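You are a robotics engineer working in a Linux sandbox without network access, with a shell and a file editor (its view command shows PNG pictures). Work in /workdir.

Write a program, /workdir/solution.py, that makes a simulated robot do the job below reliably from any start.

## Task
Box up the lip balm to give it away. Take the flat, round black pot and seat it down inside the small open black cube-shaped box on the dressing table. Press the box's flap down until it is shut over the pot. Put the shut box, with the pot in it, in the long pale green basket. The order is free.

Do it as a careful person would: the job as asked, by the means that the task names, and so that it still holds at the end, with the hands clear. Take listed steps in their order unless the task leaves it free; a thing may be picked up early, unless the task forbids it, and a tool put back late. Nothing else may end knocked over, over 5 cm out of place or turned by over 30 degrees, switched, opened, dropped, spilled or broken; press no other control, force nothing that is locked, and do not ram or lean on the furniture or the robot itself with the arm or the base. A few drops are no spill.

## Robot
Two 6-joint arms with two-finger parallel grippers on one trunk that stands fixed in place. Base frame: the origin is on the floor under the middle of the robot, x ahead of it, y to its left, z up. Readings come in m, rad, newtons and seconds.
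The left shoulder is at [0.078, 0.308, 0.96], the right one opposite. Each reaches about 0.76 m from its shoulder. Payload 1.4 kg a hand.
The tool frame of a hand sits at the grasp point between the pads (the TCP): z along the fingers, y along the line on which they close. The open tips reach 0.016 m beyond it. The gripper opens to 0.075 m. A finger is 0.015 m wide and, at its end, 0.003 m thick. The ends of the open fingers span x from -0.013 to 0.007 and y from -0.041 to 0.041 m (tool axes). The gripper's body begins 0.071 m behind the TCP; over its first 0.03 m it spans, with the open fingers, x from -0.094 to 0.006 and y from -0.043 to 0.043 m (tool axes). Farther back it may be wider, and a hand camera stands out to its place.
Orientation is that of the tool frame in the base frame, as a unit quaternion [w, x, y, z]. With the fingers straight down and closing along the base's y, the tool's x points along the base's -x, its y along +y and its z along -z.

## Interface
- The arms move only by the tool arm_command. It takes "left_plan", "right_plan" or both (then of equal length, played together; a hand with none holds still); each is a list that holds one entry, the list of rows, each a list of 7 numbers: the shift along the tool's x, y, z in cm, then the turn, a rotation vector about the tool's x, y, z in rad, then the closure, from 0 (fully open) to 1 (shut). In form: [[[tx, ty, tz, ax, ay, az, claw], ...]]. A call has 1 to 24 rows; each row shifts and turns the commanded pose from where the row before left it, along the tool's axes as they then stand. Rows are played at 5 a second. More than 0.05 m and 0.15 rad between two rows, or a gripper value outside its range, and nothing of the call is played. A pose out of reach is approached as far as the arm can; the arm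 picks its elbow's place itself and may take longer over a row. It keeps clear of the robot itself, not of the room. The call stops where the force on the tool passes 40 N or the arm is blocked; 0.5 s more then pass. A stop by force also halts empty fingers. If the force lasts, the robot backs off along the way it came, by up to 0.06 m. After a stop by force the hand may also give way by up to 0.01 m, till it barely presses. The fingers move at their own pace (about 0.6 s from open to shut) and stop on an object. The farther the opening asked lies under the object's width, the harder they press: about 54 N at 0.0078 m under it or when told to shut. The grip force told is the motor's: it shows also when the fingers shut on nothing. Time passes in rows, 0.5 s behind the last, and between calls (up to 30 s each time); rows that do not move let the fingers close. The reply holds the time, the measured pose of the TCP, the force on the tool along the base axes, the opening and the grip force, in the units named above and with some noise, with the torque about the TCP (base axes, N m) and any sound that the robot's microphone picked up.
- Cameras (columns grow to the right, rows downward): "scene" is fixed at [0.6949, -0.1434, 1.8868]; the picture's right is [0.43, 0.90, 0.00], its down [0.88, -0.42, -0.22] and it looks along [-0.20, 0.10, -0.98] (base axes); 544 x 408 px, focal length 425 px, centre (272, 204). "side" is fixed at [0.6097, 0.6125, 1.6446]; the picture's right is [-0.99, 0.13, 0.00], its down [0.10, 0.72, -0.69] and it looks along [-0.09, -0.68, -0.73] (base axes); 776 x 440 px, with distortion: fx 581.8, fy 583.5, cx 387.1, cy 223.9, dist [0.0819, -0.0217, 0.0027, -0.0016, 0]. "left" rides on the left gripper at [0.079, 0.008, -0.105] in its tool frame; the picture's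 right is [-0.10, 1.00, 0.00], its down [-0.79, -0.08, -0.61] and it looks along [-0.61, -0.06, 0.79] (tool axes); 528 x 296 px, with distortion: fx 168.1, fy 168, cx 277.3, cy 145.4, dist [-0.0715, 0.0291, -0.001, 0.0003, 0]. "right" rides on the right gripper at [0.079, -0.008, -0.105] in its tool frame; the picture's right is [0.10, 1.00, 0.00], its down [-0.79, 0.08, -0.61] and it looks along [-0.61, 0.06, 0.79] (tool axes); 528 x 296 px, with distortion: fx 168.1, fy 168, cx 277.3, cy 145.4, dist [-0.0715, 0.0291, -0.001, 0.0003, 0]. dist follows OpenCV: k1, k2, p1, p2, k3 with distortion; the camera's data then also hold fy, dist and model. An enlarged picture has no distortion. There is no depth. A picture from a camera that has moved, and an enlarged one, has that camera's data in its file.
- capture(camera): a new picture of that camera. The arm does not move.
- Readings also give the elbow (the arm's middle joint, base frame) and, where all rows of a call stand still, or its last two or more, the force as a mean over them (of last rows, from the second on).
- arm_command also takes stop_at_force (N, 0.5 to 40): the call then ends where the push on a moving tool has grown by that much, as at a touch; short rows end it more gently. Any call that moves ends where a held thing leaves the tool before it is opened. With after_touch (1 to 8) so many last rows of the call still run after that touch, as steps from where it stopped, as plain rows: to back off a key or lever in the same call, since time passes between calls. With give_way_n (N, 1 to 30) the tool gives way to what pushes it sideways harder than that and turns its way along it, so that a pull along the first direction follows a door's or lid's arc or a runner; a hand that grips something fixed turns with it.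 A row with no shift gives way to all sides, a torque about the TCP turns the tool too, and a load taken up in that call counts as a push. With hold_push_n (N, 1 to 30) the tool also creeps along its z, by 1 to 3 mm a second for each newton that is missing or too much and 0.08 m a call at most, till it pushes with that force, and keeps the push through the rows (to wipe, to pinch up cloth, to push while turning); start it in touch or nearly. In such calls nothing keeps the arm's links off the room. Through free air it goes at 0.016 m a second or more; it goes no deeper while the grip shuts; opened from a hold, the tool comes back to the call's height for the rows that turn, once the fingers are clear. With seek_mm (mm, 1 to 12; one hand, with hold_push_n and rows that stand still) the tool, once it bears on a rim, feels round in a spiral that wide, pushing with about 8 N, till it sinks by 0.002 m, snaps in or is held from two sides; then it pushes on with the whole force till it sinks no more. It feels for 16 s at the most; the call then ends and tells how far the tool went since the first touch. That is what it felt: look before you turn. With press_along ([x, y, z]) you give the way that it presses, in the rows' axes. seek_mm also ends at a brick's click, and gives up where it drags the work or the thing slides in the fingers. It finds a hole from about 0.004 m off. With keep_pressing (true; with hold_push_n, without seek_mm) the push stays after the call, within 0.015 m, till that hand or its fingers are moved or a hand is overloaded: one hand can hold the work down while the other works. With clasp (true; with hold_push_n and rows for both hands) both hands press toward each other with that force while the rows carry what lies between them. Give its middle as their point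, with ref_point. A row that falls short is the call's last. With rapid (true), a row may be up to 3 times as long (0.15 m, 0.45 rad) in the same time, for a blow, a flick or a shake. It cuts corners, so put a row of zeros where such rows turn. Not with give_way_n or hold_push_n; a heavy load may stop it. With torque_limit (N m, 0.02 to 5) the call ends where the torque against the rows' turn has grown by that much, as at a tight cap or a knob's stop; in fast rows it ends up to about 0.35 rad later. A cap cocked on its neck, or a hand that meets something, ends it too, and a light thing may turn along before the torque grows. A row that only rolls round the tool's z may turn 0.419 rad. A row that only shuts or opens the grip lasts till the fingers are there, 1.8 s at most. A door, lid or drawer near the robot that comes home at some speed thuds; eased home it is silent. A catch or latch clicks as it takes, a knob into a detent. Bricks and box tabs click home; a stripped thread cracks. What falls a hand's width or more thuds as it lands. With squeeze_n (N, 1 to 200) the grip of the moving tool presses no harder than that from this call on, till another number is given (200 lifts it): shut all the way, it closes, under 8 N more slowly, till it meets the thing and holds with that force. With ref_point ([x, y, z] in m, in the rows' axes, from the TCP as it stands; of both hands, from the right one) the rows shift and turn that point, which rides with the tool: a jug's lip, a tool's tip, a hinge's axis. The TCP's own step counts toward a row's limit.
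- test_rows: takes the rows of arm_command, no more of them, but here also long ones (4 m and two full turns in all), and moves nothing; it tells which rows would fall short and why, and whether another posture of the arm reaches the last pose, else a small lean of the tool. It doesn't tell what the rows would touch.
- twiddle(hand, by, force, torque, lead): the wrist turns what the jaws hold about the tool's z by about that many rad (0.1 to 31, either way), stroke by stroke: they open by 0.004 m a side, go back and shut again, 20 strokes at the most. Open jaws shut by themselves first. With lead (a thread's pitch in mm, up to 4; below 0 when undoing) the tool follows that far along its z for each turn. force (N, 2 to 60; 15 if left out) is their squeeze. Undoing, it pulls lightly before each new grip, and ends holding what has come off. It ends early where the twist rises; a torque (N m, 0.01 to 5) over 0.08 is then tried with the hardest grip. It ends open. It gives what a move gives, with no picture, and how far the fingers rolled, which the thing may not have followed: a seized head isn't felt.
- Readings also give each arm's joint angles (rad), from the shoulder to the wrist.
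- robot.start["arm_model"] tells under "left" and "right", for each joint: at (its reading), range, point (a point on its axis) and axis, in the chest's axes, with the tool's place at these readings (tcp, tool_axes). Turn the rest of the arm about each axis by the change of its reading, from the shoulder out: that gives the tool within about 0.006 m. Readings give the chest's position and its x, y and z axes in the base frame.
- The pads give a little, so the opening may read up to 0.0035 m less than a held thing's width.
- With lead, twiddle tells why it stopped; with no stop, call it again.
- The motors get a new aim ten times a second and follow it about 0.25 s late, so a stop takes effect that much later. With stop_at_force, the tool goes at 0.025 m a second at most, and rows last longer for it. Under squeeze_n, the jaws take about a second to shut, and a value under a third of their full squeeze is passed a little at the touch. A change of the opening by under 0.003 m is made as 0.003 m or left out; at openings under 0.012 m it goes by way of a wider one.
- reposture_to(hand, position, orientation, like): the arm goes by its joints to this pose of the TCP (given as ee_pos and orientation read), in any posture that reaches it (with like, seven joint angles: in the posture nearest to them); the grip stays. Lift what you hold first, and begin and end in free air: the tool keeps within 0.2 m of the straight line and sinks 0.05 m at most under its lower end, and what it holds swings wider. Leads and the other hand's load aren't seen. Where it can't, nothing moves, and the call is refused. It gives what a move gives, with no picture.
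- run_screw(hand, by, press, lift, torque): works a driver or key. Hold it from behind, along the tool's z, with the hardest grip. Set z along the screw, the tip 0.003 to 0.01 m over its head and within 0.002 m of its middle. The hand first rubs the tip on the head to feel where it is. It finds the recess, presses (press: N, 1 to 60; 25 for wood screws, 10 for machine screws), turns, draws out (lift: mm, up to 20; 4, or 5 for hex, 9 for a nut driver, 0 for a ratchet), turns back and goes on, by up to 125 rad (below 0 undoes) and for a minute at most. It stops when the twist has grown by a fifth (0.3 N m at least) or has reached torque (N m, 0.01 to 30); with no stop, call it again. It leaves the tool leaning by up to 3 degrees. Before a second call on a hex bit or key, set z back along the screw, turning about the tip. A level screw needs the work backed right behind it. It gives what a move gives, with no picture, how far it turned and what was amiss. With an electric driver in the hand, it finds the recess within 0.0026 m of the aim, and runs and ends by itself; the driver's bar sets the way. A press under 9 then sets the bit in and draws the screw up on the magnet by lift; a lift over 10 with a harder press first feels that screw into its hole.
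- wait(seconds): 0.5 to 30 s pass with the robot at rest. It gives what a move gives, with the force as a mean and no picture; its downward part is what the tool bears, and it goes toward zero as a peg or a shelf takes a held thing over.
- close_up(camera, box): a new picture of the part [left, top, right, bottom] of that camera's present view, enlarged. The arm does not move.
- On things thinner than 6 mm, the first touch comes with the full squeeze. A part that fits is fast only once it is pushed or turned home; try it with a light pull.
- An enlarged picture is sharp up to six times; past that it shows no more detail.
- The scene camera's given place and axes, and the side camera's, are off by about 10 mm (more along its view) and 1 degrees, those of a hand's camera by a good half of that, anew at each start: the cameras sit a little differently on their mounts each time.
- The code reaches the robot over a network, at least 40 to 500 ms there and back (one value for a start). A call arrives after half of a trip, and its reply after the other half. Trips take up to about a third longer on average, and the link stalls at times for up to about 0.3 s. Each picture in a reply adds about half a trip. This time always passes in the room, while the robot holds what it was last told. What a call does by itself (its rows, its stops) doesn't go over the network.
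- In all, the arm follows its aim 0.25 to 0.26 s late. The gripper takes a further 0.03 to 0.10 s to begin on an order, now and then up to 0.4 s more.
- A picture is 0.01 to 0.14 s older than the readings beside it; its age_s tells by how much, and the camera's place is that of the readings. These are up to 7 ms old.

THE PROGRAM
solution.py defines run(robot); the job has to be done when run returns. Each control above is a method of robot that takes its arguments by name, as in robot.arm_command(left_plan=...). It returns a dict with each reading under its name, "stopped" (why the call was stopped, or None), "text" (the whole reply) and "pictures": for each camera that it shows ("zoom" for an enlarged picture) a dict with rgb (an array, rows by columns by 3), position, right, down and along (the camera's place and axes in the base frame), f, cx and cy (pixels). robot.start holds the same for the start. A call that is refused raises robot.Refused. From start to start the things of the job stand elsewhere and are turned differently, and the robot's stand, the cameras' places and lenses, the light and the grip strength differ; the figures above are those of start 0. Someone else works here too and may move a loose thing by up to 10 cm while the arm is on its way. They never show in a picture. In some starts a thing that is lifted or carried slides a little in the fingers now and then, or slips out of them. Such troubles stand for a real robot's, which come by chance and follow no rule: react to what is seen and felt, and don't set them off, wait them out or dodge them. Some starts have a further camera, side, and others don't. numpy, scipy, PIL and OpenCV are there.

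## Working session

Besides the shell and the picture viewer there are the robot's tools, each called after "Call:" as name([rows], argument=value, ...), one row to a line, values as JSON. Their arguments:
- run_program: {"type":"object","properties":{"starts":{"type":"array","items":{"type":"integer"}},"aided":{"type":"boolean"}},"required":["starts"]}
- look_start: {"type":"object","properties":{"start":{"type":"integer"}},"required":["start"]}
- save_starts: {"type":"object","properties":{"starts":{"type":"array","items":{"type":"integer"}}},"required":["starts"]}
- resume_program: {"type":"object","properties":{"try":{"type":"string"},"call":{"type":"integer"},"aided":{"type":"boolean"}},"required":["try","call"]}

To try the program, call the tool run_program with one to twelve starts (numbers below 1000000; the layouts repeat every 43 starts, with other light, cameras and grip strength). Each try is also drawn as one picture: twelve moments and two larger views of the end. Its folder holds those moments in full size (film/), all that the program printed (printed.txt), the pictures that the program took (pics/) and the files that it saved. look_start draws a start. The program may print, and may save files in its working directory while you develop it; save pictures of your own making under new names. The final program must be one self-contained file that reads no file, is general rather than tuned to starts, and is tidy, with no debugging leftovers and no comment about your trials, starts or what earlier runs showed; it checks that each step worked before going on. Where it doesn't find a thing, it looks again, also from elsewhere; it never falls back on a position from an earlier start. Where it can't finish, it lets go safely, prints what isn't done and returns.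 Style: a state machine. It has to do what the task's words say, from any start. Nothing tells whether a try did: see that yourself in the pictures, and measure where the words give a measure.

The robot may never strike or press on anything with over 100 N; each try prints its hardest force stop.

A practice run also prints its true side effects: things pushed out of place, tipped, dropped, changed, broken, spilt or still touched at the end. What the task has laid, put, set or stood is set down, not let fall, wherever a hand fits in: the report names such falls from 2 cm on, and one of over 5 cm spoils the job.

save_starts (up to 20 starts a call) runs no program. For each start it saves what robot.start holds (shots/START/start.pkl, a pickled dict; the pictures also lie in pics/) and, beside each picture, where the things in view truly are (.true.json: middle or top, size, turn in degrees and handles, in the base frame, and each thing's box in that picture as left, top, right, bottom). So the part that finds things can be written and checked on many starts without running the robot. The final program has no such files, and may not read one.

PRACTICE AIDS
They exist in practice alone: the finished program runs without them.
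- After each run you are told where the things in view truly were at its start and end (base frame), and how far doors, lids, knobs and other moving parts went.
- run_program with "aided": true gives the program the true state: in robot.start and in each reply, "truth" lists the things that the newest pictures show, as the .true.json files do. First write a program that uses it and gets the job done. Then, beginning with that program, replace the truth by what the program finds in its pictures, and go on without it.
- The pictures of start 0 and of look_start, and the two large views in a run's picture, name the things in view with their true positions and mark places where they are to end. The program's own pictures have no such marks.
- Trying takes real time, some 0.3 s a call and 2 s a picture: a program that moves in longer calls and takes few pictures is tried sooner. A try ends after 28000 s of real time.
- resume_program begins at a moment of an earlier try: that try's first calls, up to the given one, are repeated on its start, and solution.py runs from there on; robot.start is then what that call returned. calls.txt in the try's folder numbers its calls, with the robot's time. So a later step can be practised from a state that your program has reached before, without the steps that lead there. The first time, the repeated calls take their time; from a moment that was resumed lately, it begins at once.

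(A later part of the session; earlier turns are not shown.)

```bash
cd /workdir && cat src/60_job.py
```

```text
# ------------------------------------------------------------------- the job

Load = namedtuple("Load", "arm thing width held")
Sighting = namedtuple("Sighting", "share thing filled")
ANY_FLAP = np.radians([0, 20, 45, 75, 105, 130, 155])
MOST_SETBACKS, MOST_MOVES = 10, 4


def good(found):
    return found.hits >= 40 and found.share >= 0.5


def merits(fits):
    return np.array([found.share + 2 * found.flap for found in fits])


def levelled(pose, z):
    return upright(*pose[:2, 3], z, yaw_of(pose))


class Job:
    """The state machine. Each state does its step, checks it, and returns the next state."""

    def __init__(self, robot):
        self.robot = robot
        self.arms = [Arm(robot, "left"), Arm(robot, "right")]
        self.table = self.planner = self.plan = self.pot = self.box = self.last_box = self.load = None
        self.packed = self.pressed = self.shut = self.delivered = False
        self.setbacks = self.moves = 0
        self.trouble = None

    def run(self):
        state = self.survey
        while state:
            try:
                state = state()
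            except (Trouble, self.robot.Refused) as trouble:
                self.trouble, self.setbacks = trouble, self.setbacks + 1
                if isinstance(trouble, Slipped):
                    self.load = None
                if isinstance(trouble, Unseen):
                    self.box.votes = np.zeros(4)
                state = self.recover if self.setbacks < MOST_SETBACKS else self.give_up

    # ---- states

    def survey(self):
        """Map the table with the arms out of the way."""
        for arm in self.arms:
            self.park(arm)
        picture = self.robot.capture(camera="scene")["pictures"]["scene"]
        view = View(picture, camera_pose(picture))
        self.last_box, self.pot, self.box = self.box or self.last_box, None, None
        self.table = Table(view)
        self.planner = Planner(self.table)
        self.spot_things(view, partial(close_up, self.robot, "scene", view.pose), 0)
        return self.search if self.missing() else self.take_stock

    def search(self):
        """Look from elsewhere for what the scene camera does not show."""
        for eye in self.other_eyes():
            self.spot_things(eye([0.62, 0, TABLE], 9), eye, 0.025)
            if not self.missing():
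                return self.take_stock
        raise Trouble(f"the {self.missing()} is not in sight")

    def take_stock(self):
        self.delivered = self.packed and self.shut and self.table.basket.holds(self.box.place)
        if self.delivered:
            return self.finish
        if self.shut and not self.packed:
            self.trouble = "the flap fell shut on the empty box"
            return self.give_up
        self.recognise_box()
        lost = any(arm.seen_at is None for arm in self.arms)
        return self.get_bearings if lost or self.box.votes is not None else self.choose

    def get_bearings(self):
        """Tie the arms to the map at the box, and see on which side its hinge is."""
        by_distance = sorted(self.arms, key=lambda arm: np.linalg.norm(self.box.place - arm.base))
        for arm in by_distance:
            if arm.seen_at is None or self.box.votes is not None:
                self.inspect(arm, self.box)
                self.park(arm)
        self.box.votes = None
        return self.survey

    def choose(self):
        """Take the next step where the box stands, or move it first if that is better."""
        planner, box = self.planner, self.box
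        takings = self.takings()
        if self.pot and not takings:
            raise Trouble("no hand can get at the pot")
        cost = planner.work_left(self.arms, takings, box.pose, box.angle)
        if self.moves < MOST_MOVES and cost > planner.least_placing + ONE_MOVE + 1:
            self.plan = planner.move_box(self.arms, takings, box.pose, box.angle, self.blocks(box))
            if self.plan.cost + ONE_MOVE * (1 + self.moves / 3) < cost:
                return self.move_box
        if self.pot:
            state, plans = self.fetch_pot, [planner.pack(arm, takings[arm], box.pose, box.angle) for arm in takings]
        elif not self.shut:
            state, plans = self.shut_flap, [planner.shut(arm, box.pose, box.angle) for arm in self.arms]
        else:
            state, plans = self.deliver, [planner.deliver(arm, box.pose) for arm in self.arms]
        self.plan = self.feasible(cheapest(plans), "work on the box")
        return state

    def move_box(self):
        arm, box, takings = self.plan.arm, self.box, self.takings()
        self.inspect(arm, box)
        self.take(self.plan, box, BOX_HOVER)
        self.moves += 1
        plan = self.planner.best_stand(self.arms, takings, self.ways_held(), box.angle, self.blocks(box))
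        self.set_down(self.feasible(plan, "stand the box elsewhere"), BOX_HOVER, SPARE)
        return self.survey

    def fetch_pot(self):
        arm = self.plan.arm
        self.inspect(arm, self.box)
        self.inspect(arm, self.pot)
        takings = self.planner.take_pot(arm, self.pot.pose, self.box.blocks())
        plan = self.planner.pack(arm, takings, self.box.pose, self.box.angle)
        self.take(self.feasible(plan, "bring the pot into the box"), self.pot, POT_HOVER)
        return self.seat_pot

    def seat_pot(self):
        arm, box = self.load.arm, self.box
        for count in range(4):
            self.travel(arm, arm.above(self.over_box(), SEAT_HOVER))
            self.feel_load()
            self.travel(arm, arm.above(self.over_box(), 0.04))
            self.look(arm, box, far=count == 0, touched=count > 0)
            arm.descend(arm.above(self.over_box(), 0.011))
            if self.line_up_pot() and self.lower_pot():
                self.let_go(LET_GO, 0.06, slant=-0.5 * box.pose[:3, 0])
                self.packed, self.pot = True, None
                return self.survey
            arm.rise(0.04)
        raise Trouble("the pot does not go into the box")

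    def shut_flap(self):
        arm, box = self.plan.arm, self.box
        self.inspect(arm, box)
        arm.grip(0.002)
        for _ in range(3):
            path = self.feasible(self.planner.shut(arm, box.pose, box.angle), "press the flap").grip
            self.travel(arm, arm.above(box.pose @ path[-1], 0.06))
            self.look(arm, box)
            path = box.pose @ path
            self.travel(arm, arm.above(path[0], 0.022))
            arm.descend(path[0])
            self.pressed, arm.clicked = True, False
            arm.follow(raised(path[1:], 0.001))
            while not arm.clicked and arm.lead[1] < 0.035 and arm.pose[2, 3] > path[-1, 2, 3] - 0.007:
                arm.dip(0.006)
            arm.rise(0.05)
            self.look(arm, box, touched=True, angles=ANY_FLAP, likely=0)
            if box.angle < (0.3 if arm.clicked else 0.05):
                self.shut, box.angle = True, 0
                return self.survey
        raise Trouble("the flap does not stay shut")

    def deliver(self):
        arm, box, basket = self.plan.arm, self.box, self.table.basket
        self.inspect(arm, basket)
        self.inspect(arm, box)
        self.planner = Planner(self.table)
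        self.take(self.feasible(self.planner.deliver(arm, box.pose), "deliver the box"), box, BOX_HOVER)
        plan = self.in_basket()
        self.travel(arm, arm.above(plan.goal @ plan.grip, BASKET_HOVER))
        self.look(arm, basket)
        self.feel_load()
        self.set_down(self.in_basket(), BASKET_HOVER, LET_GO)
        return self.survey

    def recover(self):
        """Put back what is held, get the hands clear, and start over from a new survey."""
        if self.load and self.holds():
            thing = self.load.thing
            self.load.arm.rise(0.03)
            plan = cheapest(self.planner.put_back(way, thing.pose, self.blocks(thing)) for way in self.ways_held())
            self.set_down(self.feasible(plan, f"put the {thing.name} back"), BASKET_HOVER, LET_GO)
        self.load = None
        return self.survey

    def give_up(self):
        for step in [self.recover, self.lay_down] + [partial(self.park, arm) for arm in self.arms]:
            with suppress(Trouble, self.robot.Refused):
                step()
        steps = {"put the pot in the box": self.packed, "shut the flap": self.shut,
                 "put the box in the green basket": self.delivered}
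        print(f"Not done: {'; '.join(step for step, done in steps.items() if not done)}. Last, {self.trouble}.")

    def finish(self):
        print("Done: the pot is in the shut box, and the box is in the green basket.")

    # ---- seeing

    def missing(self):
        found = {"green basket": self.table.basket, "box": self.box, "pot": self.pot or self.packed}
        return " and the ".join(name for name, thing in found.items() if not thing)

    def other_eyes(self):
        """Further ways to get a view of a point: the side camera, then each hand's from high up."""
        if "side" in self.robot.start["pictures"]:
            yield partial(close_up, self.robot, "side", camera_pose(self.robot.start["pictures"]["side"]))
        for arm in self.arms:
            arm.grip(FULL_OPENING)
            for heading in (-0.75 * arm.side, 0):
                out = arm.base[:2] + 0.45 * np.array([np.cos(heading), np.sin(heading)])
                self.travel(arm, hand_at(*out, TABLE + 0.19, heading, 0.3))
                yield arm.view_map
            self.park(arm)

    def spot_things(self, view, eye, doubt):
        """Put on the map what a view shows and is not on it yet; `eye` gives close-ups."""
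        table, top = self.table, self.table.inward > 0
        found = {}
        if table.basket is None:
            score, pose = find_green_basket(view, top)
            table.basket = Basket(pose, doubt) if score > 0.02 else None
        spots = list(dark_spots(view, top))
        if self.last_box and all(np.linalg.norm(spot - self.last_box.place) > 0.012 for spot in spots):
            spots.append(self.last_box.place)
        for spot in spots:
            sighting = self.identify(eye(spot + 0.025 * UP, 0.16), spot, doubt)
            if sighting.share > max(0.66, found.get(sighting.thing.name, sighting._replace(share=0)).share):
                found[sighting.thing.name] = sighting
        if "pot" in found and not self.pot:
            self.pot = found["pot"].thing
        if "box" in found:
            self.box = self.box or found["box"].thing
            self.shut = self.box.angle == 0
            if found["box"].filled is not None and not self.pressed:
                self.packed = found["box"].filled
        self.packed = self.packed and not self.pot
        table.mark_clutter(filter(None, [self.pot, self.box]))

    def identify(self, view, spot, doubt):
        """Tell the pot from the open and the shut box in a close-up of a dark spot."""
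        view.cover(self.table.walls_between(view.pose[:3, 3], spot), 2)
        turned = upright(*spot, np.radians(np.arange(0, 360, 15)))
        ajar = self.last_box.angle if self.last_box and self.last_box.angle else FLAP_OPEN
        as_open, as_shut, as_pot = (
            max((match(view, shape, guess, 0.012) for guess in guesses), key=lambda scored: scored[0])[1]
            for shape, guesses in ((box_shape(ajar), turned), (box_shape(0), turned[:6]), (pot_shape(), turned[:1])))
        fits = [Box(None).fit(view, pose, ajar, 0.012, 0.015) for pose in as_open @ QUARTERS]
        fits.append(max((Box(None).fit(view, pose, 0, 0.012, 0.015) for pose in (as_open, as_shut)),
                        key=lambda found: found.share))
        fits.append(Pot(None).fit(view, as_pot, 0, 0.012, 0.015))
        favour = np.eye(6)[4] * (0.1 if self.shut else -0.1 if self.pressed else -0.3)
        best = np.argmax(merits(fits) + favour)
        share = fits[best].share + favour[best]
        if fits[best].hits < 40:
            return Sighting(0, Pot(None), None)
        middle = view.project(carry(fits[best].pose, 0.025 * UP[None]))
        floor = self.table.floor_at(spot)
        pose = upright(*view.on_level(middle, floor + 0.025)[0, :2], floor, yaw_of(fits[best].pose))
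        thing = (Pot if best == 5 else Box)(pose, doubt)
        thing.angle = ajar if best < 4 else 0
        if best >= 4:
            return Sighting(share, thing, None)
        thing.votes = np.roll(merits(fits[:4]), -best) / 2
        return Sighting(share, thing, Box.filled(view, fits[best].pose))

    def recognise_box(self):
        """A box that stands where it was left has its hinge where it was."""
        box, last = self.box, self.last_box
        if last is None:
            return
        change = wrap(yaw_of(last.pose) - yaw_of(box.pose))
        if np.linalg.norm(box.place - last.place) > 0.02 + box.spread[0] or abs(wrap(change, np.pi / 2)) > 0.3:
            for arm in self.arms:
                arm.forget()
        elif last.votes is None:
            box.pose, box.votes = box.pose @ QUARTERS[round(change / (np.pi / 2)) % 4], None

    def inspect(self, arm, thing):
        """Look at a thing from well above, and from elsewhere if it isn't made out."""
        for other in self.arms:
            if other is not arm:
                self.park(other)
        if arm.closure > 0:
            arm.grip(FULL_OPENING)
        angles = None
        if thing is self.box and self.packed and not self.shut:
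            angles = ANY_FLAP if self.pressed else ANY_FLAP[ANY_FLAP > 1]
        for way in np.roll(range(3), -(self.setbacks // 2)):
            self.travel(arm, self.planner.vantage(arm, thing.place, way))
            if not arm.calibrated:
                arm.calibrate()
            with suppress(Unseen):
                if arm.calibrated:
                    return self.look(arm, thing, far=True, angles=angles)
        arm.forget()
        raise Trouble(f"the {arm.name} camera does not find the {thing.name}")

    def sight(self, arm, thing, guesses, spread):
        """A close-up by a hand's camera, and the fit of each guess (pose, angle) in it."""
        back = inverse(arm.pose)
        view = arm.view(carry(back @ thing.pose, np.array([[0, 0, thing.height / 2]]))[0], thing.span + 2 * spread)
        if self.load:
            view.cover(placed(self.load.held, self.load.thing.shape_at(self.load.thing.angle)), 4)
        return [thing.fit(view, back @ pose, angle, spread) for pose, angle in guesses]

    def look(self, arm, thing, far=False, touched=False, angles=None, likely=None):
        """Bring the arm's bearings and the thing's place up to date from where the hand is."""
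        votes = np.zeros(1) if thing.votes is None else thing.votes
        likely = thing.angle if likely is None else likely
        sides, angles = grid(np.arange(len(votes)), [likely] if angles is None else angles)
        poses = thing.pose @ QUARTERS[sides]
        reach = 0.035 if arm.seen_at is None or thing.spread[0] > 0.02 else 0.015 if far else 0.008
        fits = self.sight(arm, thing, zip(poses, angles), reach)
        scores = merits(fits) + votes[sides] - 0.03 * abs(angles - likely)
        best = np.argmax(scores)
        if not good(fits[best]):
            raise Unseen(f"the {arm.name} camera does not find the {thing.name}")
        spread = np.maximum(thing.spread, [0.008, 0.008, 0, 0, 0, 0.2]) if touched else thing.spread
        pose = arm.learn(fits[best], poses[best], spread)
        if pose is None:
            arm.forget()
            raise Trouble(f"the {thing.name} is not where it was")
        thing.pose, thing.spread = levelled(pose, thing.place[2]), np.minimum(thing.spread, Pot.spread)
        if thing is self.box:
            thing.angle = 0 if self.shut else max(fits[best].angle, 0.01)
            votes = np.roll(scores.reshape(len(votes), -1).max(1), -sides[best])
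            thing.votes = votes if (votes[1:] > votes[0] - 0.5).any() else None

    def holds(self):
        return self.load.width - 0.006 < self.load.arm.opening < self.load.width + 0.016

    def see_load(self):
        arm, thing, _, held = self.load
        view = arm.view(carry(held, np.array([[0, 0, 0.02]]))[0], thing.span)
        if thing is self.pot:
            view.cover(placed(inverse(arm.pose) @ self.box.pose, box_shape(self.box.angle)), 6)
        guesses = [held @ upright(0, 0, slide, 0) for slide in (0, 0.005, -0.005, -0.01)]
        guesses += [from_step(np.r_[0, 0, 0, 0, pivot, 0]) @ held for pivot in thing.pivots]
        spread = [0.005] * 3 + [0.06 if thing.pivots else 0.02] * 2 + [*thing.freedom]
        fits = [fit(view, thing.shape_at, pose, thing.angle, spread) for pose in guesses]
        return max(fits, key=lambda found: found.hits and found.hits * (1 - tilt_of(inverse(held) @ found.pose)))

    def feel_load(self):
        """Check that the load is still held, and see how it sits in the fingers."""
        arm, thing, width, _ = self.load
        found = self.see_load()
        if self.holds() and not good(found):
            arm.rise(0.04)
            found = self.see_load()
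        if not self.holds() or not good(found):
            if width == WALL_WIDTH:
                self.let_go(SPARE, 0.02)
            raise Trouble(f"the {thing.name} is not held properly")
        self.load = self.load._replace(held=found.pose)
        if carry(inverse(found.pose), FINGERTIP[None])[0, 2] > thing.top - 0.003:
            raise Trouble(f"the {thing.name} has slid to the very fingertips")

    # ---- moving

    def blocks(self, *left_out):
        return [part for thing in (self.pot, self.box) if thing and thing not in left_out for part in thing.blocks()]

    def takings(self):
        """The hands that can take the pot, with their grips on it."""
        takings = {arm: self.planner.take_pot(arm, self.pot.pose, self.box.blocks()) for arm in self.arms if self.pot}
        return {arm: grips for arm, grips in takings.items() if cheapest(grips).cost < np.inf}

    @staticmethod
    def feasible(plan, purpose):
        if plan.cost == np.inf:
            raise Trouble(f"there is no way to {purpose}")
        return plan

    def travel(self, arm, pose):
        goal, room = arm.joints_for(pose)
        if room < -0.003:
            raise Trouble(f"a pose is out of the {arm.name} arm's reach")
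        self.travel_joints(arm, goal)

    def travel_joints(self, arm, goal):
        points, blocks = hand_points(arm.opening), self.blocks()
        if self.load:
            points = np.vstack([laden(inverse(self.load.held), arm.opening), self.load.held[:3, 3]])
            blocks = self.blocks(self.load.thing)
        arm.run_joints(self.planner.route(arm, goal, points, blocks) if self.planner else [goal])

    def park(self, arm):
        if abs(arm.q - PARKED).max() > 0.1:
            if carry(arm.pose, FINGERTIP[None])[0, 2] < TABLE + 0.07:
                arm.grip(min(arm.opening + LET_GO, FULL_OPENING))
                arm.rise(0.06)
            self.travel_joints(arm, PARKED)

    def take(self, plan, thing, hover):
        arm = plan.arm
        arm.grip(plan.width + plan.spare)
        self.travel(arm, self.planner.lookout(arm, thing.pose @ plan.grip, thing.place, hover, self.blocks()))
        self.look(arm, thing)
        goal = thing.pose @ plan.grip
        if np.linalg.norm(arm.pose[:2, 3] - goal[:2, 3]) > 0.012 or pitch_of(arm.pose) < pitch_of(goal) - 0.03:
            self.travel(arm, arm.above(goal, hover))
        arm.descend(arm.above(goal, 0.008))
        if self.table.hidden((arm.pose @ arm.mount)[None], thing.place)[0] < 0.3:
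            with suppress(Unseen):
                self.look(arm, thing)
        goal = thing.pose @ plan.grip
        arm.descend(goal)
        arm.settle(FINGERTIP, carry(goal, FINGERTIP[None])[0], 0.002, 3)
        arm.grip(0, thing.squeeze)
        # The closing fingers turn the thing square and bring what they pinch between them.
        held = inverse(arm.pose) @ thing.pose @ upright(0, 0, 0, wrap(yaw_of(plan.grip), np.pi / 2))
        pinched = carry(held, np.array([[-BOX_HALF * (plan.width == WALL_WIDTH), 0, 0.02]]))[0]
        self.load = Load(arm, thing, plan.width, moved(held, [0, -pinched[1], 0]))
        if not self.holds():
            raise Trouble(f"the fingers missed the {thing.name}")
        arm.rise(0.06 if thing is self.pot else 0.03)
        self.feel_load()

    def ways_held(self):
        """The grip as it is, and with the load tipped a little about the line between the fingers."""
        arm, _, width, held = self.load
        grip = inverse(held)
        tipped = [from_step(np.r_[0, 0, BOX_HALF * abs(tilt), grip[:3, 1] * tilt]) @ grip for tilt in TILTS]
        return [Plan((tilt / 0.1) ** 2, arm, grip, width) for tilt, grip in zip(TILTS, tipped)]

    def set_down(self, plan, hover, more):
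        arm, thing, _, held = self.load
        self.travel(arm, arm.above(plan.goal @ plan.grip, hover))
        arm.descend(plan.goal @ plan.grip)
        thing.pose = levelled(arm.pose @ held, self.table.floor_at(plan.goal[:3, 3]))
        self.let_go(more, 0.07)

    def lay_down(self):
        """Lower what is still held till it touches, and let go."""
        if self.load:
            arm = self.load.arm
            height = (arm.pose @ self.load.held)[2, 3] - TABLE
            with suppress(Trouble):
                arm.run_joints([arm.q + SHOULDER * height / 0.55], stop_at_force=15)
            self.let_go(LET_GO, 0.07)

    def let_go(self, more, height, slant=0):
        arm, _, width, _ = self.load
        arm.grip(max(width, arm.opening) + more)
        self.load = None
        arm.rise(height, slant)

    def in_basket(self):
        return self.feasible(cheapest(map(self.planner.put_in_basket, self.ways_held())), "set the box in the basket")

    def over_box(self):
        """The tool's pose at which the pot's base lies level in the box's mouth."""
        grip = inverse(self.load.held)
        cost, heading = self.planner.seat_pot(self.load.arm, self.box.pose, self.box.angle, [pitch_of(grip)])
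        self.feasible(Plan(cost[0]), "bring the pot into the box")
        return self.box.pose @ upright(0, 0, BOX_HEIGHT, heading[0] - yaw_of(grip) - np.pi) @ grip

    def line_up_pot(self):
        """Hover just over the mouth till a fresh look shows the pot lined up with it."""
        arm, base = self.load.arm, self.load.held[:3, 3]
        for count in range(7):
            self.look(arm, self.box)
            if arm.settle(base, self.box.place + [0, 0, BOX_HEIGHT - 0.001], 0.0006 + 0.0001 * count, 5, 0.013) and arm.hopping:
                return True
        return False

    def lower_pot(self):
        """Take the pot down till the fingers near the rim; it has gone in if the box kept its place."""
        arm, box, held = self.load.arm, self.box, self.load.held
        rim = box.place + [0, 0, BOX_HEIGHT]
        for _ in range(4):
            height = (arm.pose @ held)[2, 3] - rim[2]
            if height > -0.003:
                arm.dip((height + 0.004) / 0.55)
        depth = carry(inverse(held), FINGERTIP[None])[0, 2] - 0.002
        arm.run_joints([arm.q + arm.steer(held[:3, 3], rim - [0, 0, depth])])
        found = self.sight(arm, box, [(box.pose, box.angle)], 0.008)[0]
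        if not good(found):
            return False
        base = to_step(inverse(found.pose) @ held)
        return abs(base[:2]).max() < 0.0035 and base[2] < BOX_HEIGHT - 0.004


def run(robot):
    Job(robot).run()
```

```bash
cd /workdir && cat src/30_arm.py src/40_survey.py
```

```text
# ----------------------------------------------------------------------- arm

UPPER_ARM, FOREARM, FOREARM_BEND = 0.264, np.hypot(0.245, 0.06), np.arctan2(0.06, 0.245)
WRIST_TO_TCP = np.array([0.044, 0, 0.1663])
JOINT_LOW = np.array([-2.58, -1.535, 0.035, -1.535, 0.035, -2.059])
JOINT_HIGH = np.array([3.01, 2.059, 3.054, 1.535, 3.106, 2.059])
ROW_UNITS = np.array([100, 100, 100, 1, 1, 1])
ROW_GRAIN = np.array([100, 100, 100, 1000, 1000, 1000])
# How far each joint trails its command, going down and going up.
JOINT_LAG = np.array([[-4, -14, -12, -8, -5, -5], [4, 14, 6, 8, 5, 5]]) / 1000
SHOULDER = np.eye(6)[1]
HOP = np.array([0.042, 0.042, 0.042, 0.02, 0.015, 0.01, 0.005, 0, 0, 0])
PARKED = np.array([-0.8, 0.1, 1.72, 1.32, np.pi / 2, 0])


class Arm:
    """One arm with its gripper and camera, moved in the map's frame.

    `error` holds six joint offsets and a shift that turn the readings into the
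    true pose on the map; a Kalman filter learns them from what the camera sees."""

    def __init__(self, robot, name):
        self.robot, self.name = robot, name
        self.side = 1 if name == "left" else -1
        self.base = np.array(robot.start["chest position"]) + [0.06, 0.3 * self.side, 0]
        self.read(robot.start)
        self.aim = self.forward(self.q)
        self.lead, self.hopping = np.zeros(6), False
        self.closure, self.clicked = 0.0, False
        self.mount = inverse(self.aim) @ camera_pose(robot.start["pictures"][name])
        self.calibrated = False
        self.forget()

    def forget(self):
        self.error, self.seen_at = np.zeros(9), None
        self.doubt = np.diag([0.015, 0.02, 0.02, 0.03, 0.03, 0.03, 0.022, 0.022, 0.004]) ** 2

    def read(self, reply):
        self.opening = reply[self.name + "_grip_width"]
        self.q = np.array(reply[self.name + "_joint angles"])[[0, 1, 3, 4, 5, 6]]
        axes = Rotation.from_quat(np.roll(reply[self.name + "_orientation"], -1)).as_matrix()
        self.sharpen(frame(axes, reply[self.name + "_ee_pos"]))

    def sharpen(self, pose):
        """Refine the joint angles with a reading of the tool's pose, which is steadier."""
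        weight = np.array([10, 10, 10, 1, 1, 1])
        miss, J = slopes(lambda q: to_step(inverse(pose) @ self.forward(q)) * weight, self.q)
        self.q = self.q - np.linalg.solve(J.T @ J + np.eye(6), J.T @ miss)

    def forward(self, q):
        q = np.moveaxis(q, -1, 0)
        R = turn(2, -self.side * q[0])
        p = self.base + R @ [0.02, 0, 0]
        for angle, link in ((q[1], [0, 0, UPPER_ARM]), (q[2] - np.pi / 2, [0.245, 0, 0.06]),
                            (q[3] - np.pi / 2, [0, 0, -0.074])):
            R = R @ turn(1, angle)
            p = p + R @ link
        R = R @ turn(0, self.side * (q[4] - np.pi / 2)) @ turn(2, self.side * q[5]) @ tool_axes(0, 0)
        return frame(R, p + R @ WRIST_TO_TCP)

    def backward(self, T):
        """Joint angles for poses, and the room (m) left to the arm's limits; below 0 is out of reach."""
        R = T[..., :3, :3]
        wrist = T[..., :3, 3] - R @ WRIST_TO_TCP - self.base
        swing = np.arctan2(wrist[..., 1], wrist[..., 0])
        M = turn(2, -swing) @ R @ tool_axes(0, 0)
        tilt = np.arctan2(M[..., 0, 2], M[..., 2, 2])
        out = np.hypot(wrist[..., 0], wrist[..., 1]) - 0.02 + 0.074 * np.sin(tilt)
        up = wrist[..., 2] + 0.074 * np.cos(tilt)
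        span = np.hypot(out, up)
        bend = np.arccos(np.clip((span ** 2 - UPPER_ARM ** 2 - FOREARM ** 2) / (2 * UPPER_ARM * FOREARM), -1, 1))
        shoulder = np.arctan2(out, up) - np.arctan2(FOREARM * np.sin(bend), UPPER_ARM + FOREARM * np.cos(bend))
        elbow = bend + FOREARM_BEND
        q = np.stack([-self.side * swing, shoulder, elbow, tilt + np.pi - shoulder - elbow,
                      np.pi / 2 - self.side * np.arcsin(np.clip(M[..., 1, 2], -1, 1)),
                      self.side * np.arctan2(M[..., 1, 0], M[..., 1, 1])], -1)
        slack = np.minimum(q - JOINT_LOW, JOINT_HIGH - q).min(-1)
        return q, np.minimum(UPPER_ARM + FOREARM - 0.003 - span, 0.2 * (slack - 0.05))

    def pose_at(self, q, error=None):
        error = self.error if error is None else error
        return moved(self.forward(q + error[:6]), error[6:])

    def joints_for(self, T):
        q, room = self.backward(moved(T, -self.error[6:]))
        return q - self.error[:6], room

    def bearing(self, places):
        return np.arctan2(places[..., 1] - self.base[1], places[..., 0] - self.base[0])

    def above(self, T, height):
        """A higher pose, leaning a little more so that it stays within reach."""
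        swing = turn(2, self.bearing(T[..., :3, 3]))
        lean = swing @ turn(1, -1.1 * height) @ np.swapaxes(swing, -1, -2)
        return frame(lean @ T[..., :3, :3], T[..., :3, 3] + [0, 0, height])

    @property
    def pose(self):
        return self.pose_at(self.q)

    def command(self, aims, **options):
        """Send tool poses, as the arm itself reckons them, row by row."""
        for first in range(0, len(aims), 24):
            rows = []
            for aim in aims[first:first + 24]:
                row = np.round(to_step(inverse(self.aim) @ aim) * ROW_UNITS * ROW_GRAIN) / ROW_GRAIN
                rows.append([*row.tolist(), self.closure])
                self.aim = self.aim @ from_step(row / ROW_UNITS)
            reply = self.robot.arm_command(**{self.name + "_plan": [rows]}, **options)
            self.read(reply)
            self.clicked |= "click" in reply["text"]
            if reply["stopped"]:
                self.aim, self.lead, self.hopping = self.forward(self.q), np.zeros(6), False
                kind = Slipped if "left the tool" in reply["stopped"] else Trouble
                raise kind(f"the {self.name} arm was stopped: {reply['stopped']}")

    def run_joints(self, goals, **options):
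        """Go through joint angles, leading each moving joint by what it trails."""
        rows, last = [], self.q
        for goal in goals:
            change = goal - last
            self.lead = np.where(abs(change) < 3e-4, self.lead, np.where(change > 0, JOINT_LAG[1], JOINT_LAG[0]))
            travel = np.linalg.norm(self.forward(goal)[:3, 3] - self.forward(last)[:3, 3])
            count = int(max(abs(change).sum() / 0.16, travel / 0.03)) + 1
            rows += [last + change * (i + 1) / count + self.lead for i in range(count)]
            last = goal
        aims, previous = [], self.aim
        for aim in self.forward(np.array(rows)):
            step = to_step(inverse(previous) @ aim)
            too_long = np.linalg.norm(step[:3]) > 0.048 or np.linalg.norm(step[3:]) > 0.145
            aims += list(straight(previous, aim, 0.03)) if too_long else [aim]
            previous = aim
        self.command(aims + [previous] * 2, **options)
        self.lead, self.hopping = rows[-1] - self.q, False

    def follow(self, poses):
        goals, room = self.joints_for(poses)
        if room.min() < -0.003:
            raise Trouble(f"a pose is out of the {self.name} arm's reach")
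        self.run_joints(goals)

    def descend(self, goal):
        """Get over the goal early, then come straight down onto it."""
        height = self.pose[2, 3] - goal[2, 3]
        self.follow(np.array([self.above(goal, h) for h in np.linspace(0.8 * height, 0, int(abs(height) / 0.007) + 2)]))

    def rise(self, height, slant=0):
        """Go up, with this sideways shift for each metre, or as nearly so as the reach allows."""
        way = [moved(self.above(self.pose, h), h * slant) for h in np.arange(0.01, height + 0.005, 0.01)]
        goals, room = self.joints_for(np.array(way))
        self.run_joints(goals if room.min() > -0.003 else [self.q - SHOULDER * height / 0.55])

    def steer(self, point, target):
        """The change of shoulder and wrist that brings a point of the tool onto a target."""
        now, J = slopes(lambda q: carry(self.pose_at(q), point[None])[0], self.q)
        change = np.zeros(6)
        change[[1, 3, 4]] = np.linalg.solve(J[:, [1, 3, 4]], target - now)
        return change

    def aim_joints(self, aims):
        self.command(list(self.forward(np.array(aims))))
        self.lead = aims[-1] - self.q

    def settle(self, point, target, within, tries, short=0):
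        """Bring a point of the tool to where `short` more of the shoulder takes it onto a target.
        Small steps stick, so the hand hops and lands anew, aiming off by part of its last miss.
        Returns whether it stood right already."""
        for count in range(tries):
            miss = self.steer(point, target) - SHOULDER * short
            if 0.2 * abs(miss[3:5]).max() < within and abs(miss[1]) < 0.0045:
                return count == 0
            aim = self.q + (self.lead + 0.65 * miss if self.hopping else SHOULDER * JOINT_LAG[1] + miss)
            self.aim_joints([aim - SHOULDER * up for up in HOP])
            self.hopping = True
        return False

    def dip(self, angle):
        """Lower the hand by the shoulder alone, which keeps the wrist as it is."""
        self.aim_joints([self.q + self.lead + SHOULDER * angle * part for part in (0.35, 0.7, 1, 1, 1)])

    def grip(self, opening, squeeze=200):
        """Set the fingers and wait till they stand still."""
        self.closure = float(np.clip(1 - opening / FULL_OPENING, 0, 1))
        for _ in range(5):
            before = self.opening
            self.command([self.aim] * 6, squeeze_n=squeeze)
            if min(abs(self.opening - before), abs(self.opening - opening)) < 0.001:
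                break

    def view(self, point, span):
        """A close-up of a point, both in the tool's frame."""
        view = close_up(self.robot, self.name, self.mount, point, span)
        view.cover(gripper_shape(self.opening + 0.001), 3)
        return view

    def view_map(self, point, span):
        """A close-up of a point, both in the map's frame."""
        view = self.view(carry(inverse(self.pose), np.array([point]))[0], span)
        view.pose = self.pose @ self.mount
        return view

    def calibrate(self):
        """Find how the camera really sits, from the open fingers against a light ground."""
        view = close_up(self.robot, self.name, self.mount, [-0.008, 0, -0.003], 0.1)
        shape = finger_shape(self.opening)
        guesses = [match(view, shape, np.eye(4), 0.02, [scale])[1] for scale in (0.88, 0.94, 1, 1.06, 1.12)]
        view.cover([Part(np.vstack(finger_sections(self.opening, side)[3:])) for side in (-1, 1)], 3)
        from_camera = placed(inverse(self.mount), shape)
        found = max((fit(view, lambda _: from_camera, pose @ self.mount, 0, [0.02] * 3 + [0.007] * 3 + [1e-6])
                     for pose in guesses), key=lambda found: found.hits)
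        if found.share > 0.55:
            self.mount = self.mount @ inverse(found.pose) @ self.mount
            self.calibrated = True

    def learn(self, found, pose, spread):
        """Square a thing's pose in the tool's frame with its pose on the map, known to
        `spread`. Returns its bettered pose, or None if the two cannot be squared."""
        if self.seen_at is not None:
            change = abs(self.q - self.seen_at)
            self.doubt += np.diag(np.r_[0.002 + 0.03 * change, [0.0005 + 0.008 * change[:3].sum()] * 3]) ** 2
        self.seen_at = self.q
        miss, J = slopes(lambda e: to_step(inverse(pose) @ self.pose_at(self.q, e) @ found.pose), self.error)
        mapped = np.diag(spread) ** 2
        gain = np.linalg.inv(J @ self.doubt @ J.T + found.doubt + np.diag([0.0002] * 3 + [0.008] * 3) ** 2 + mapped)
        if miss @ gain @ miss > 50:
            return None
        self.error = self.error - self.doubt @ J.T @ gain @ miss
        self.doubt = self.doubt - self.doubt @ J.T @ gain @ J @ self.doubt
        return pose @ from_step(mapped @ gain @ miss)


# -------------------------------------------------------------------- survey

CELL, MAP_LOW, MAP_HIGH = 0.004, np.array([0.3, -0.7]), np.array([1.0, 0.6])
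CELLS = np.stack(np.meshgrid(*map(np.arange, MAP_LOW, MAP_HIGH, [CELL] * 2), indexing="ij"), -1)


def from_above(view, image, z):
    """A picture laid out on the map's cells at the level z."""
    return view.sample(image, view.project(np.dstack([CELLS, np.full(CELLS.shape[:2], z)])), 0)


def patches(mask):
    """The outlines of a mask's patches, the largest first."""
    found = cv2.findContours(mask.astype("u1"), cv2.RETR_EXTERNAL, cv2.CHAIN_APPROX_NONE)[0]
    return sorted((outline[:, 0] for outline in found), key=cv2.contourArea, reverse=True)


def distances(mask):
    """Each cell's distance from a mask, below 0 inside it."""
    outside, inside = (cv2.distanceTransform(m.astype("u1"), cv2.DIST_L2, 5) for m in (mask == 0, mask != 0))
    return np.where(mask, 0.5 - inside, np.minimum(outside, 200) - 0.5) * CELL


def look_up(field, points):
    """A field over the map's cells, read at any points."""
    cells = np.moveaxis((points[..., :2] - MAP_LOW) / CELL, -1, 0)
    return map_coordinates(field, cells, order=1, mode="nearest")


def roughness(view):
    """How fast the brightness changes, against what grain and soft shadows make."""
    level = np.log(cv2.GaussianBlur(view.tone, (0, 0), 0.9) + 8)
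    change = np.hypot(*np.gradient(level))
    return change / (0.012 + 2.5 * np.median(change[view.tone > np.percentile(view.tone, 60)]))


def greenness(view, blur):
    """How much greener each pixel is than the light ones mostly are."""
    red, green, blue = np.log(cv2.GaussianBlur(view.rgb.astype("f"), (0, 0), blur) + 8).transpose(2, 0, 1)
    tint = green - 0.65 * red - 0.35 * blue
    return (tint - np.median(tint[view.tone > np.percentile(view.tone, 60)])) * (view.darkness() < 0.5)


def table_top(view):
    """How far each cell lies beyond the table's front edge, where floor turns to light top."""
    light = from_above(view, ((greenness(view, 1.2) > -0.07) & (view.darkness() == 0)).astype("f"), TABLE)
    ys = np.linspace(-0.4, 0.4, 100)
    xs, leans = grid(np.arange(0.35, 0.8, 0.002), np.linspace(-0.08, 0.08, 17))
    lines = np.stack(np.broadcast_arrays(xs[:, None] + leans[:, None] * ys, ys), -1)
    steps = sum(look_up(light, lines + [d, 0]) - look_up(light, lines - [d, 0]) for d in (0.003, 0.01, 0.025))
    best = steps.mean(1).argmax()
    return CELLS @ [1, -leans[best]] - xs[best]


def find_rectangle(field, half, bands):
    """Where a rectangle fits a field best. Each band (from, to, weight) runs along its sides."""
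    offsets = np.stack(np.meshgrid(*[np.arange(-45, 46) * CELL] * 2, indexing="ij"), -1)
    best = -np.inf, None
    for yaw in np.radians(np.arange(0, 180, 2)):
        beyond = (abs(offsets @ turn(2, yaw)[:2, :2]) - half).max(-1)
        masks = [((beyond > low) & (beyond < high), weight) for low, high, weight in bands]
        scores = cv2.filter2D(field, -1, sum(mask * weight / mask.sum() for mask, weight in masks))
        if scores.max() > best[0]:
            best = scores.max(), upright(*CELLS.reshape(-1, 2)[scores.argmax()], TABLE, yaw)
    return best


def find_green_basket(view, top):
    tint = np.clip(from_above(view, greenness(view, 1.2), TABLE + 0.04), -0.02, 0.06) * top
    without_holes = cv2.morphologyEx(tint, cv2.MORPH_CLOSE, cv2.getStructuringElement(cv2.MORPH_ELLIPSE, (17, 17)))
    return find_rectangle(without_holes, GREEN_HALF, [(-1, 0, 1), (0, 0.02, -1)])


def find_white_basket(view, top):
    slots = np.clip(from_above(view, roughness(view), TABLE + 0.03), 0, 4) * top
    return find_rectangle(slots, WHITE_HALF, [(-0.018, 0.002, 1), (0.006, 0.02, -0.5), (-0.05, -0.022, -0.5)])


def dark_spots(view, top):
    """Places on the table where something small and black stands."""
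    dark = from_above(view, view.darkness() * (1 - view.covered), TABLE + 0.025) > 0.25
    for patch in patches(cv2.morphologyEx(dark.astype("u1"), cv2.MORPH_OPEN, np.ones((5, 5)))):
        middle, size, _ = cv2.minAreaRect(patch)
        if 0.018 < min(size) * CELL and max(size) * CELL < 0.11 and top[round(middle[1]), round(middle[0])]:
            yield np.r_[MAP_LOW + CELL * np.array(middle[::-1]), TABLE]
```

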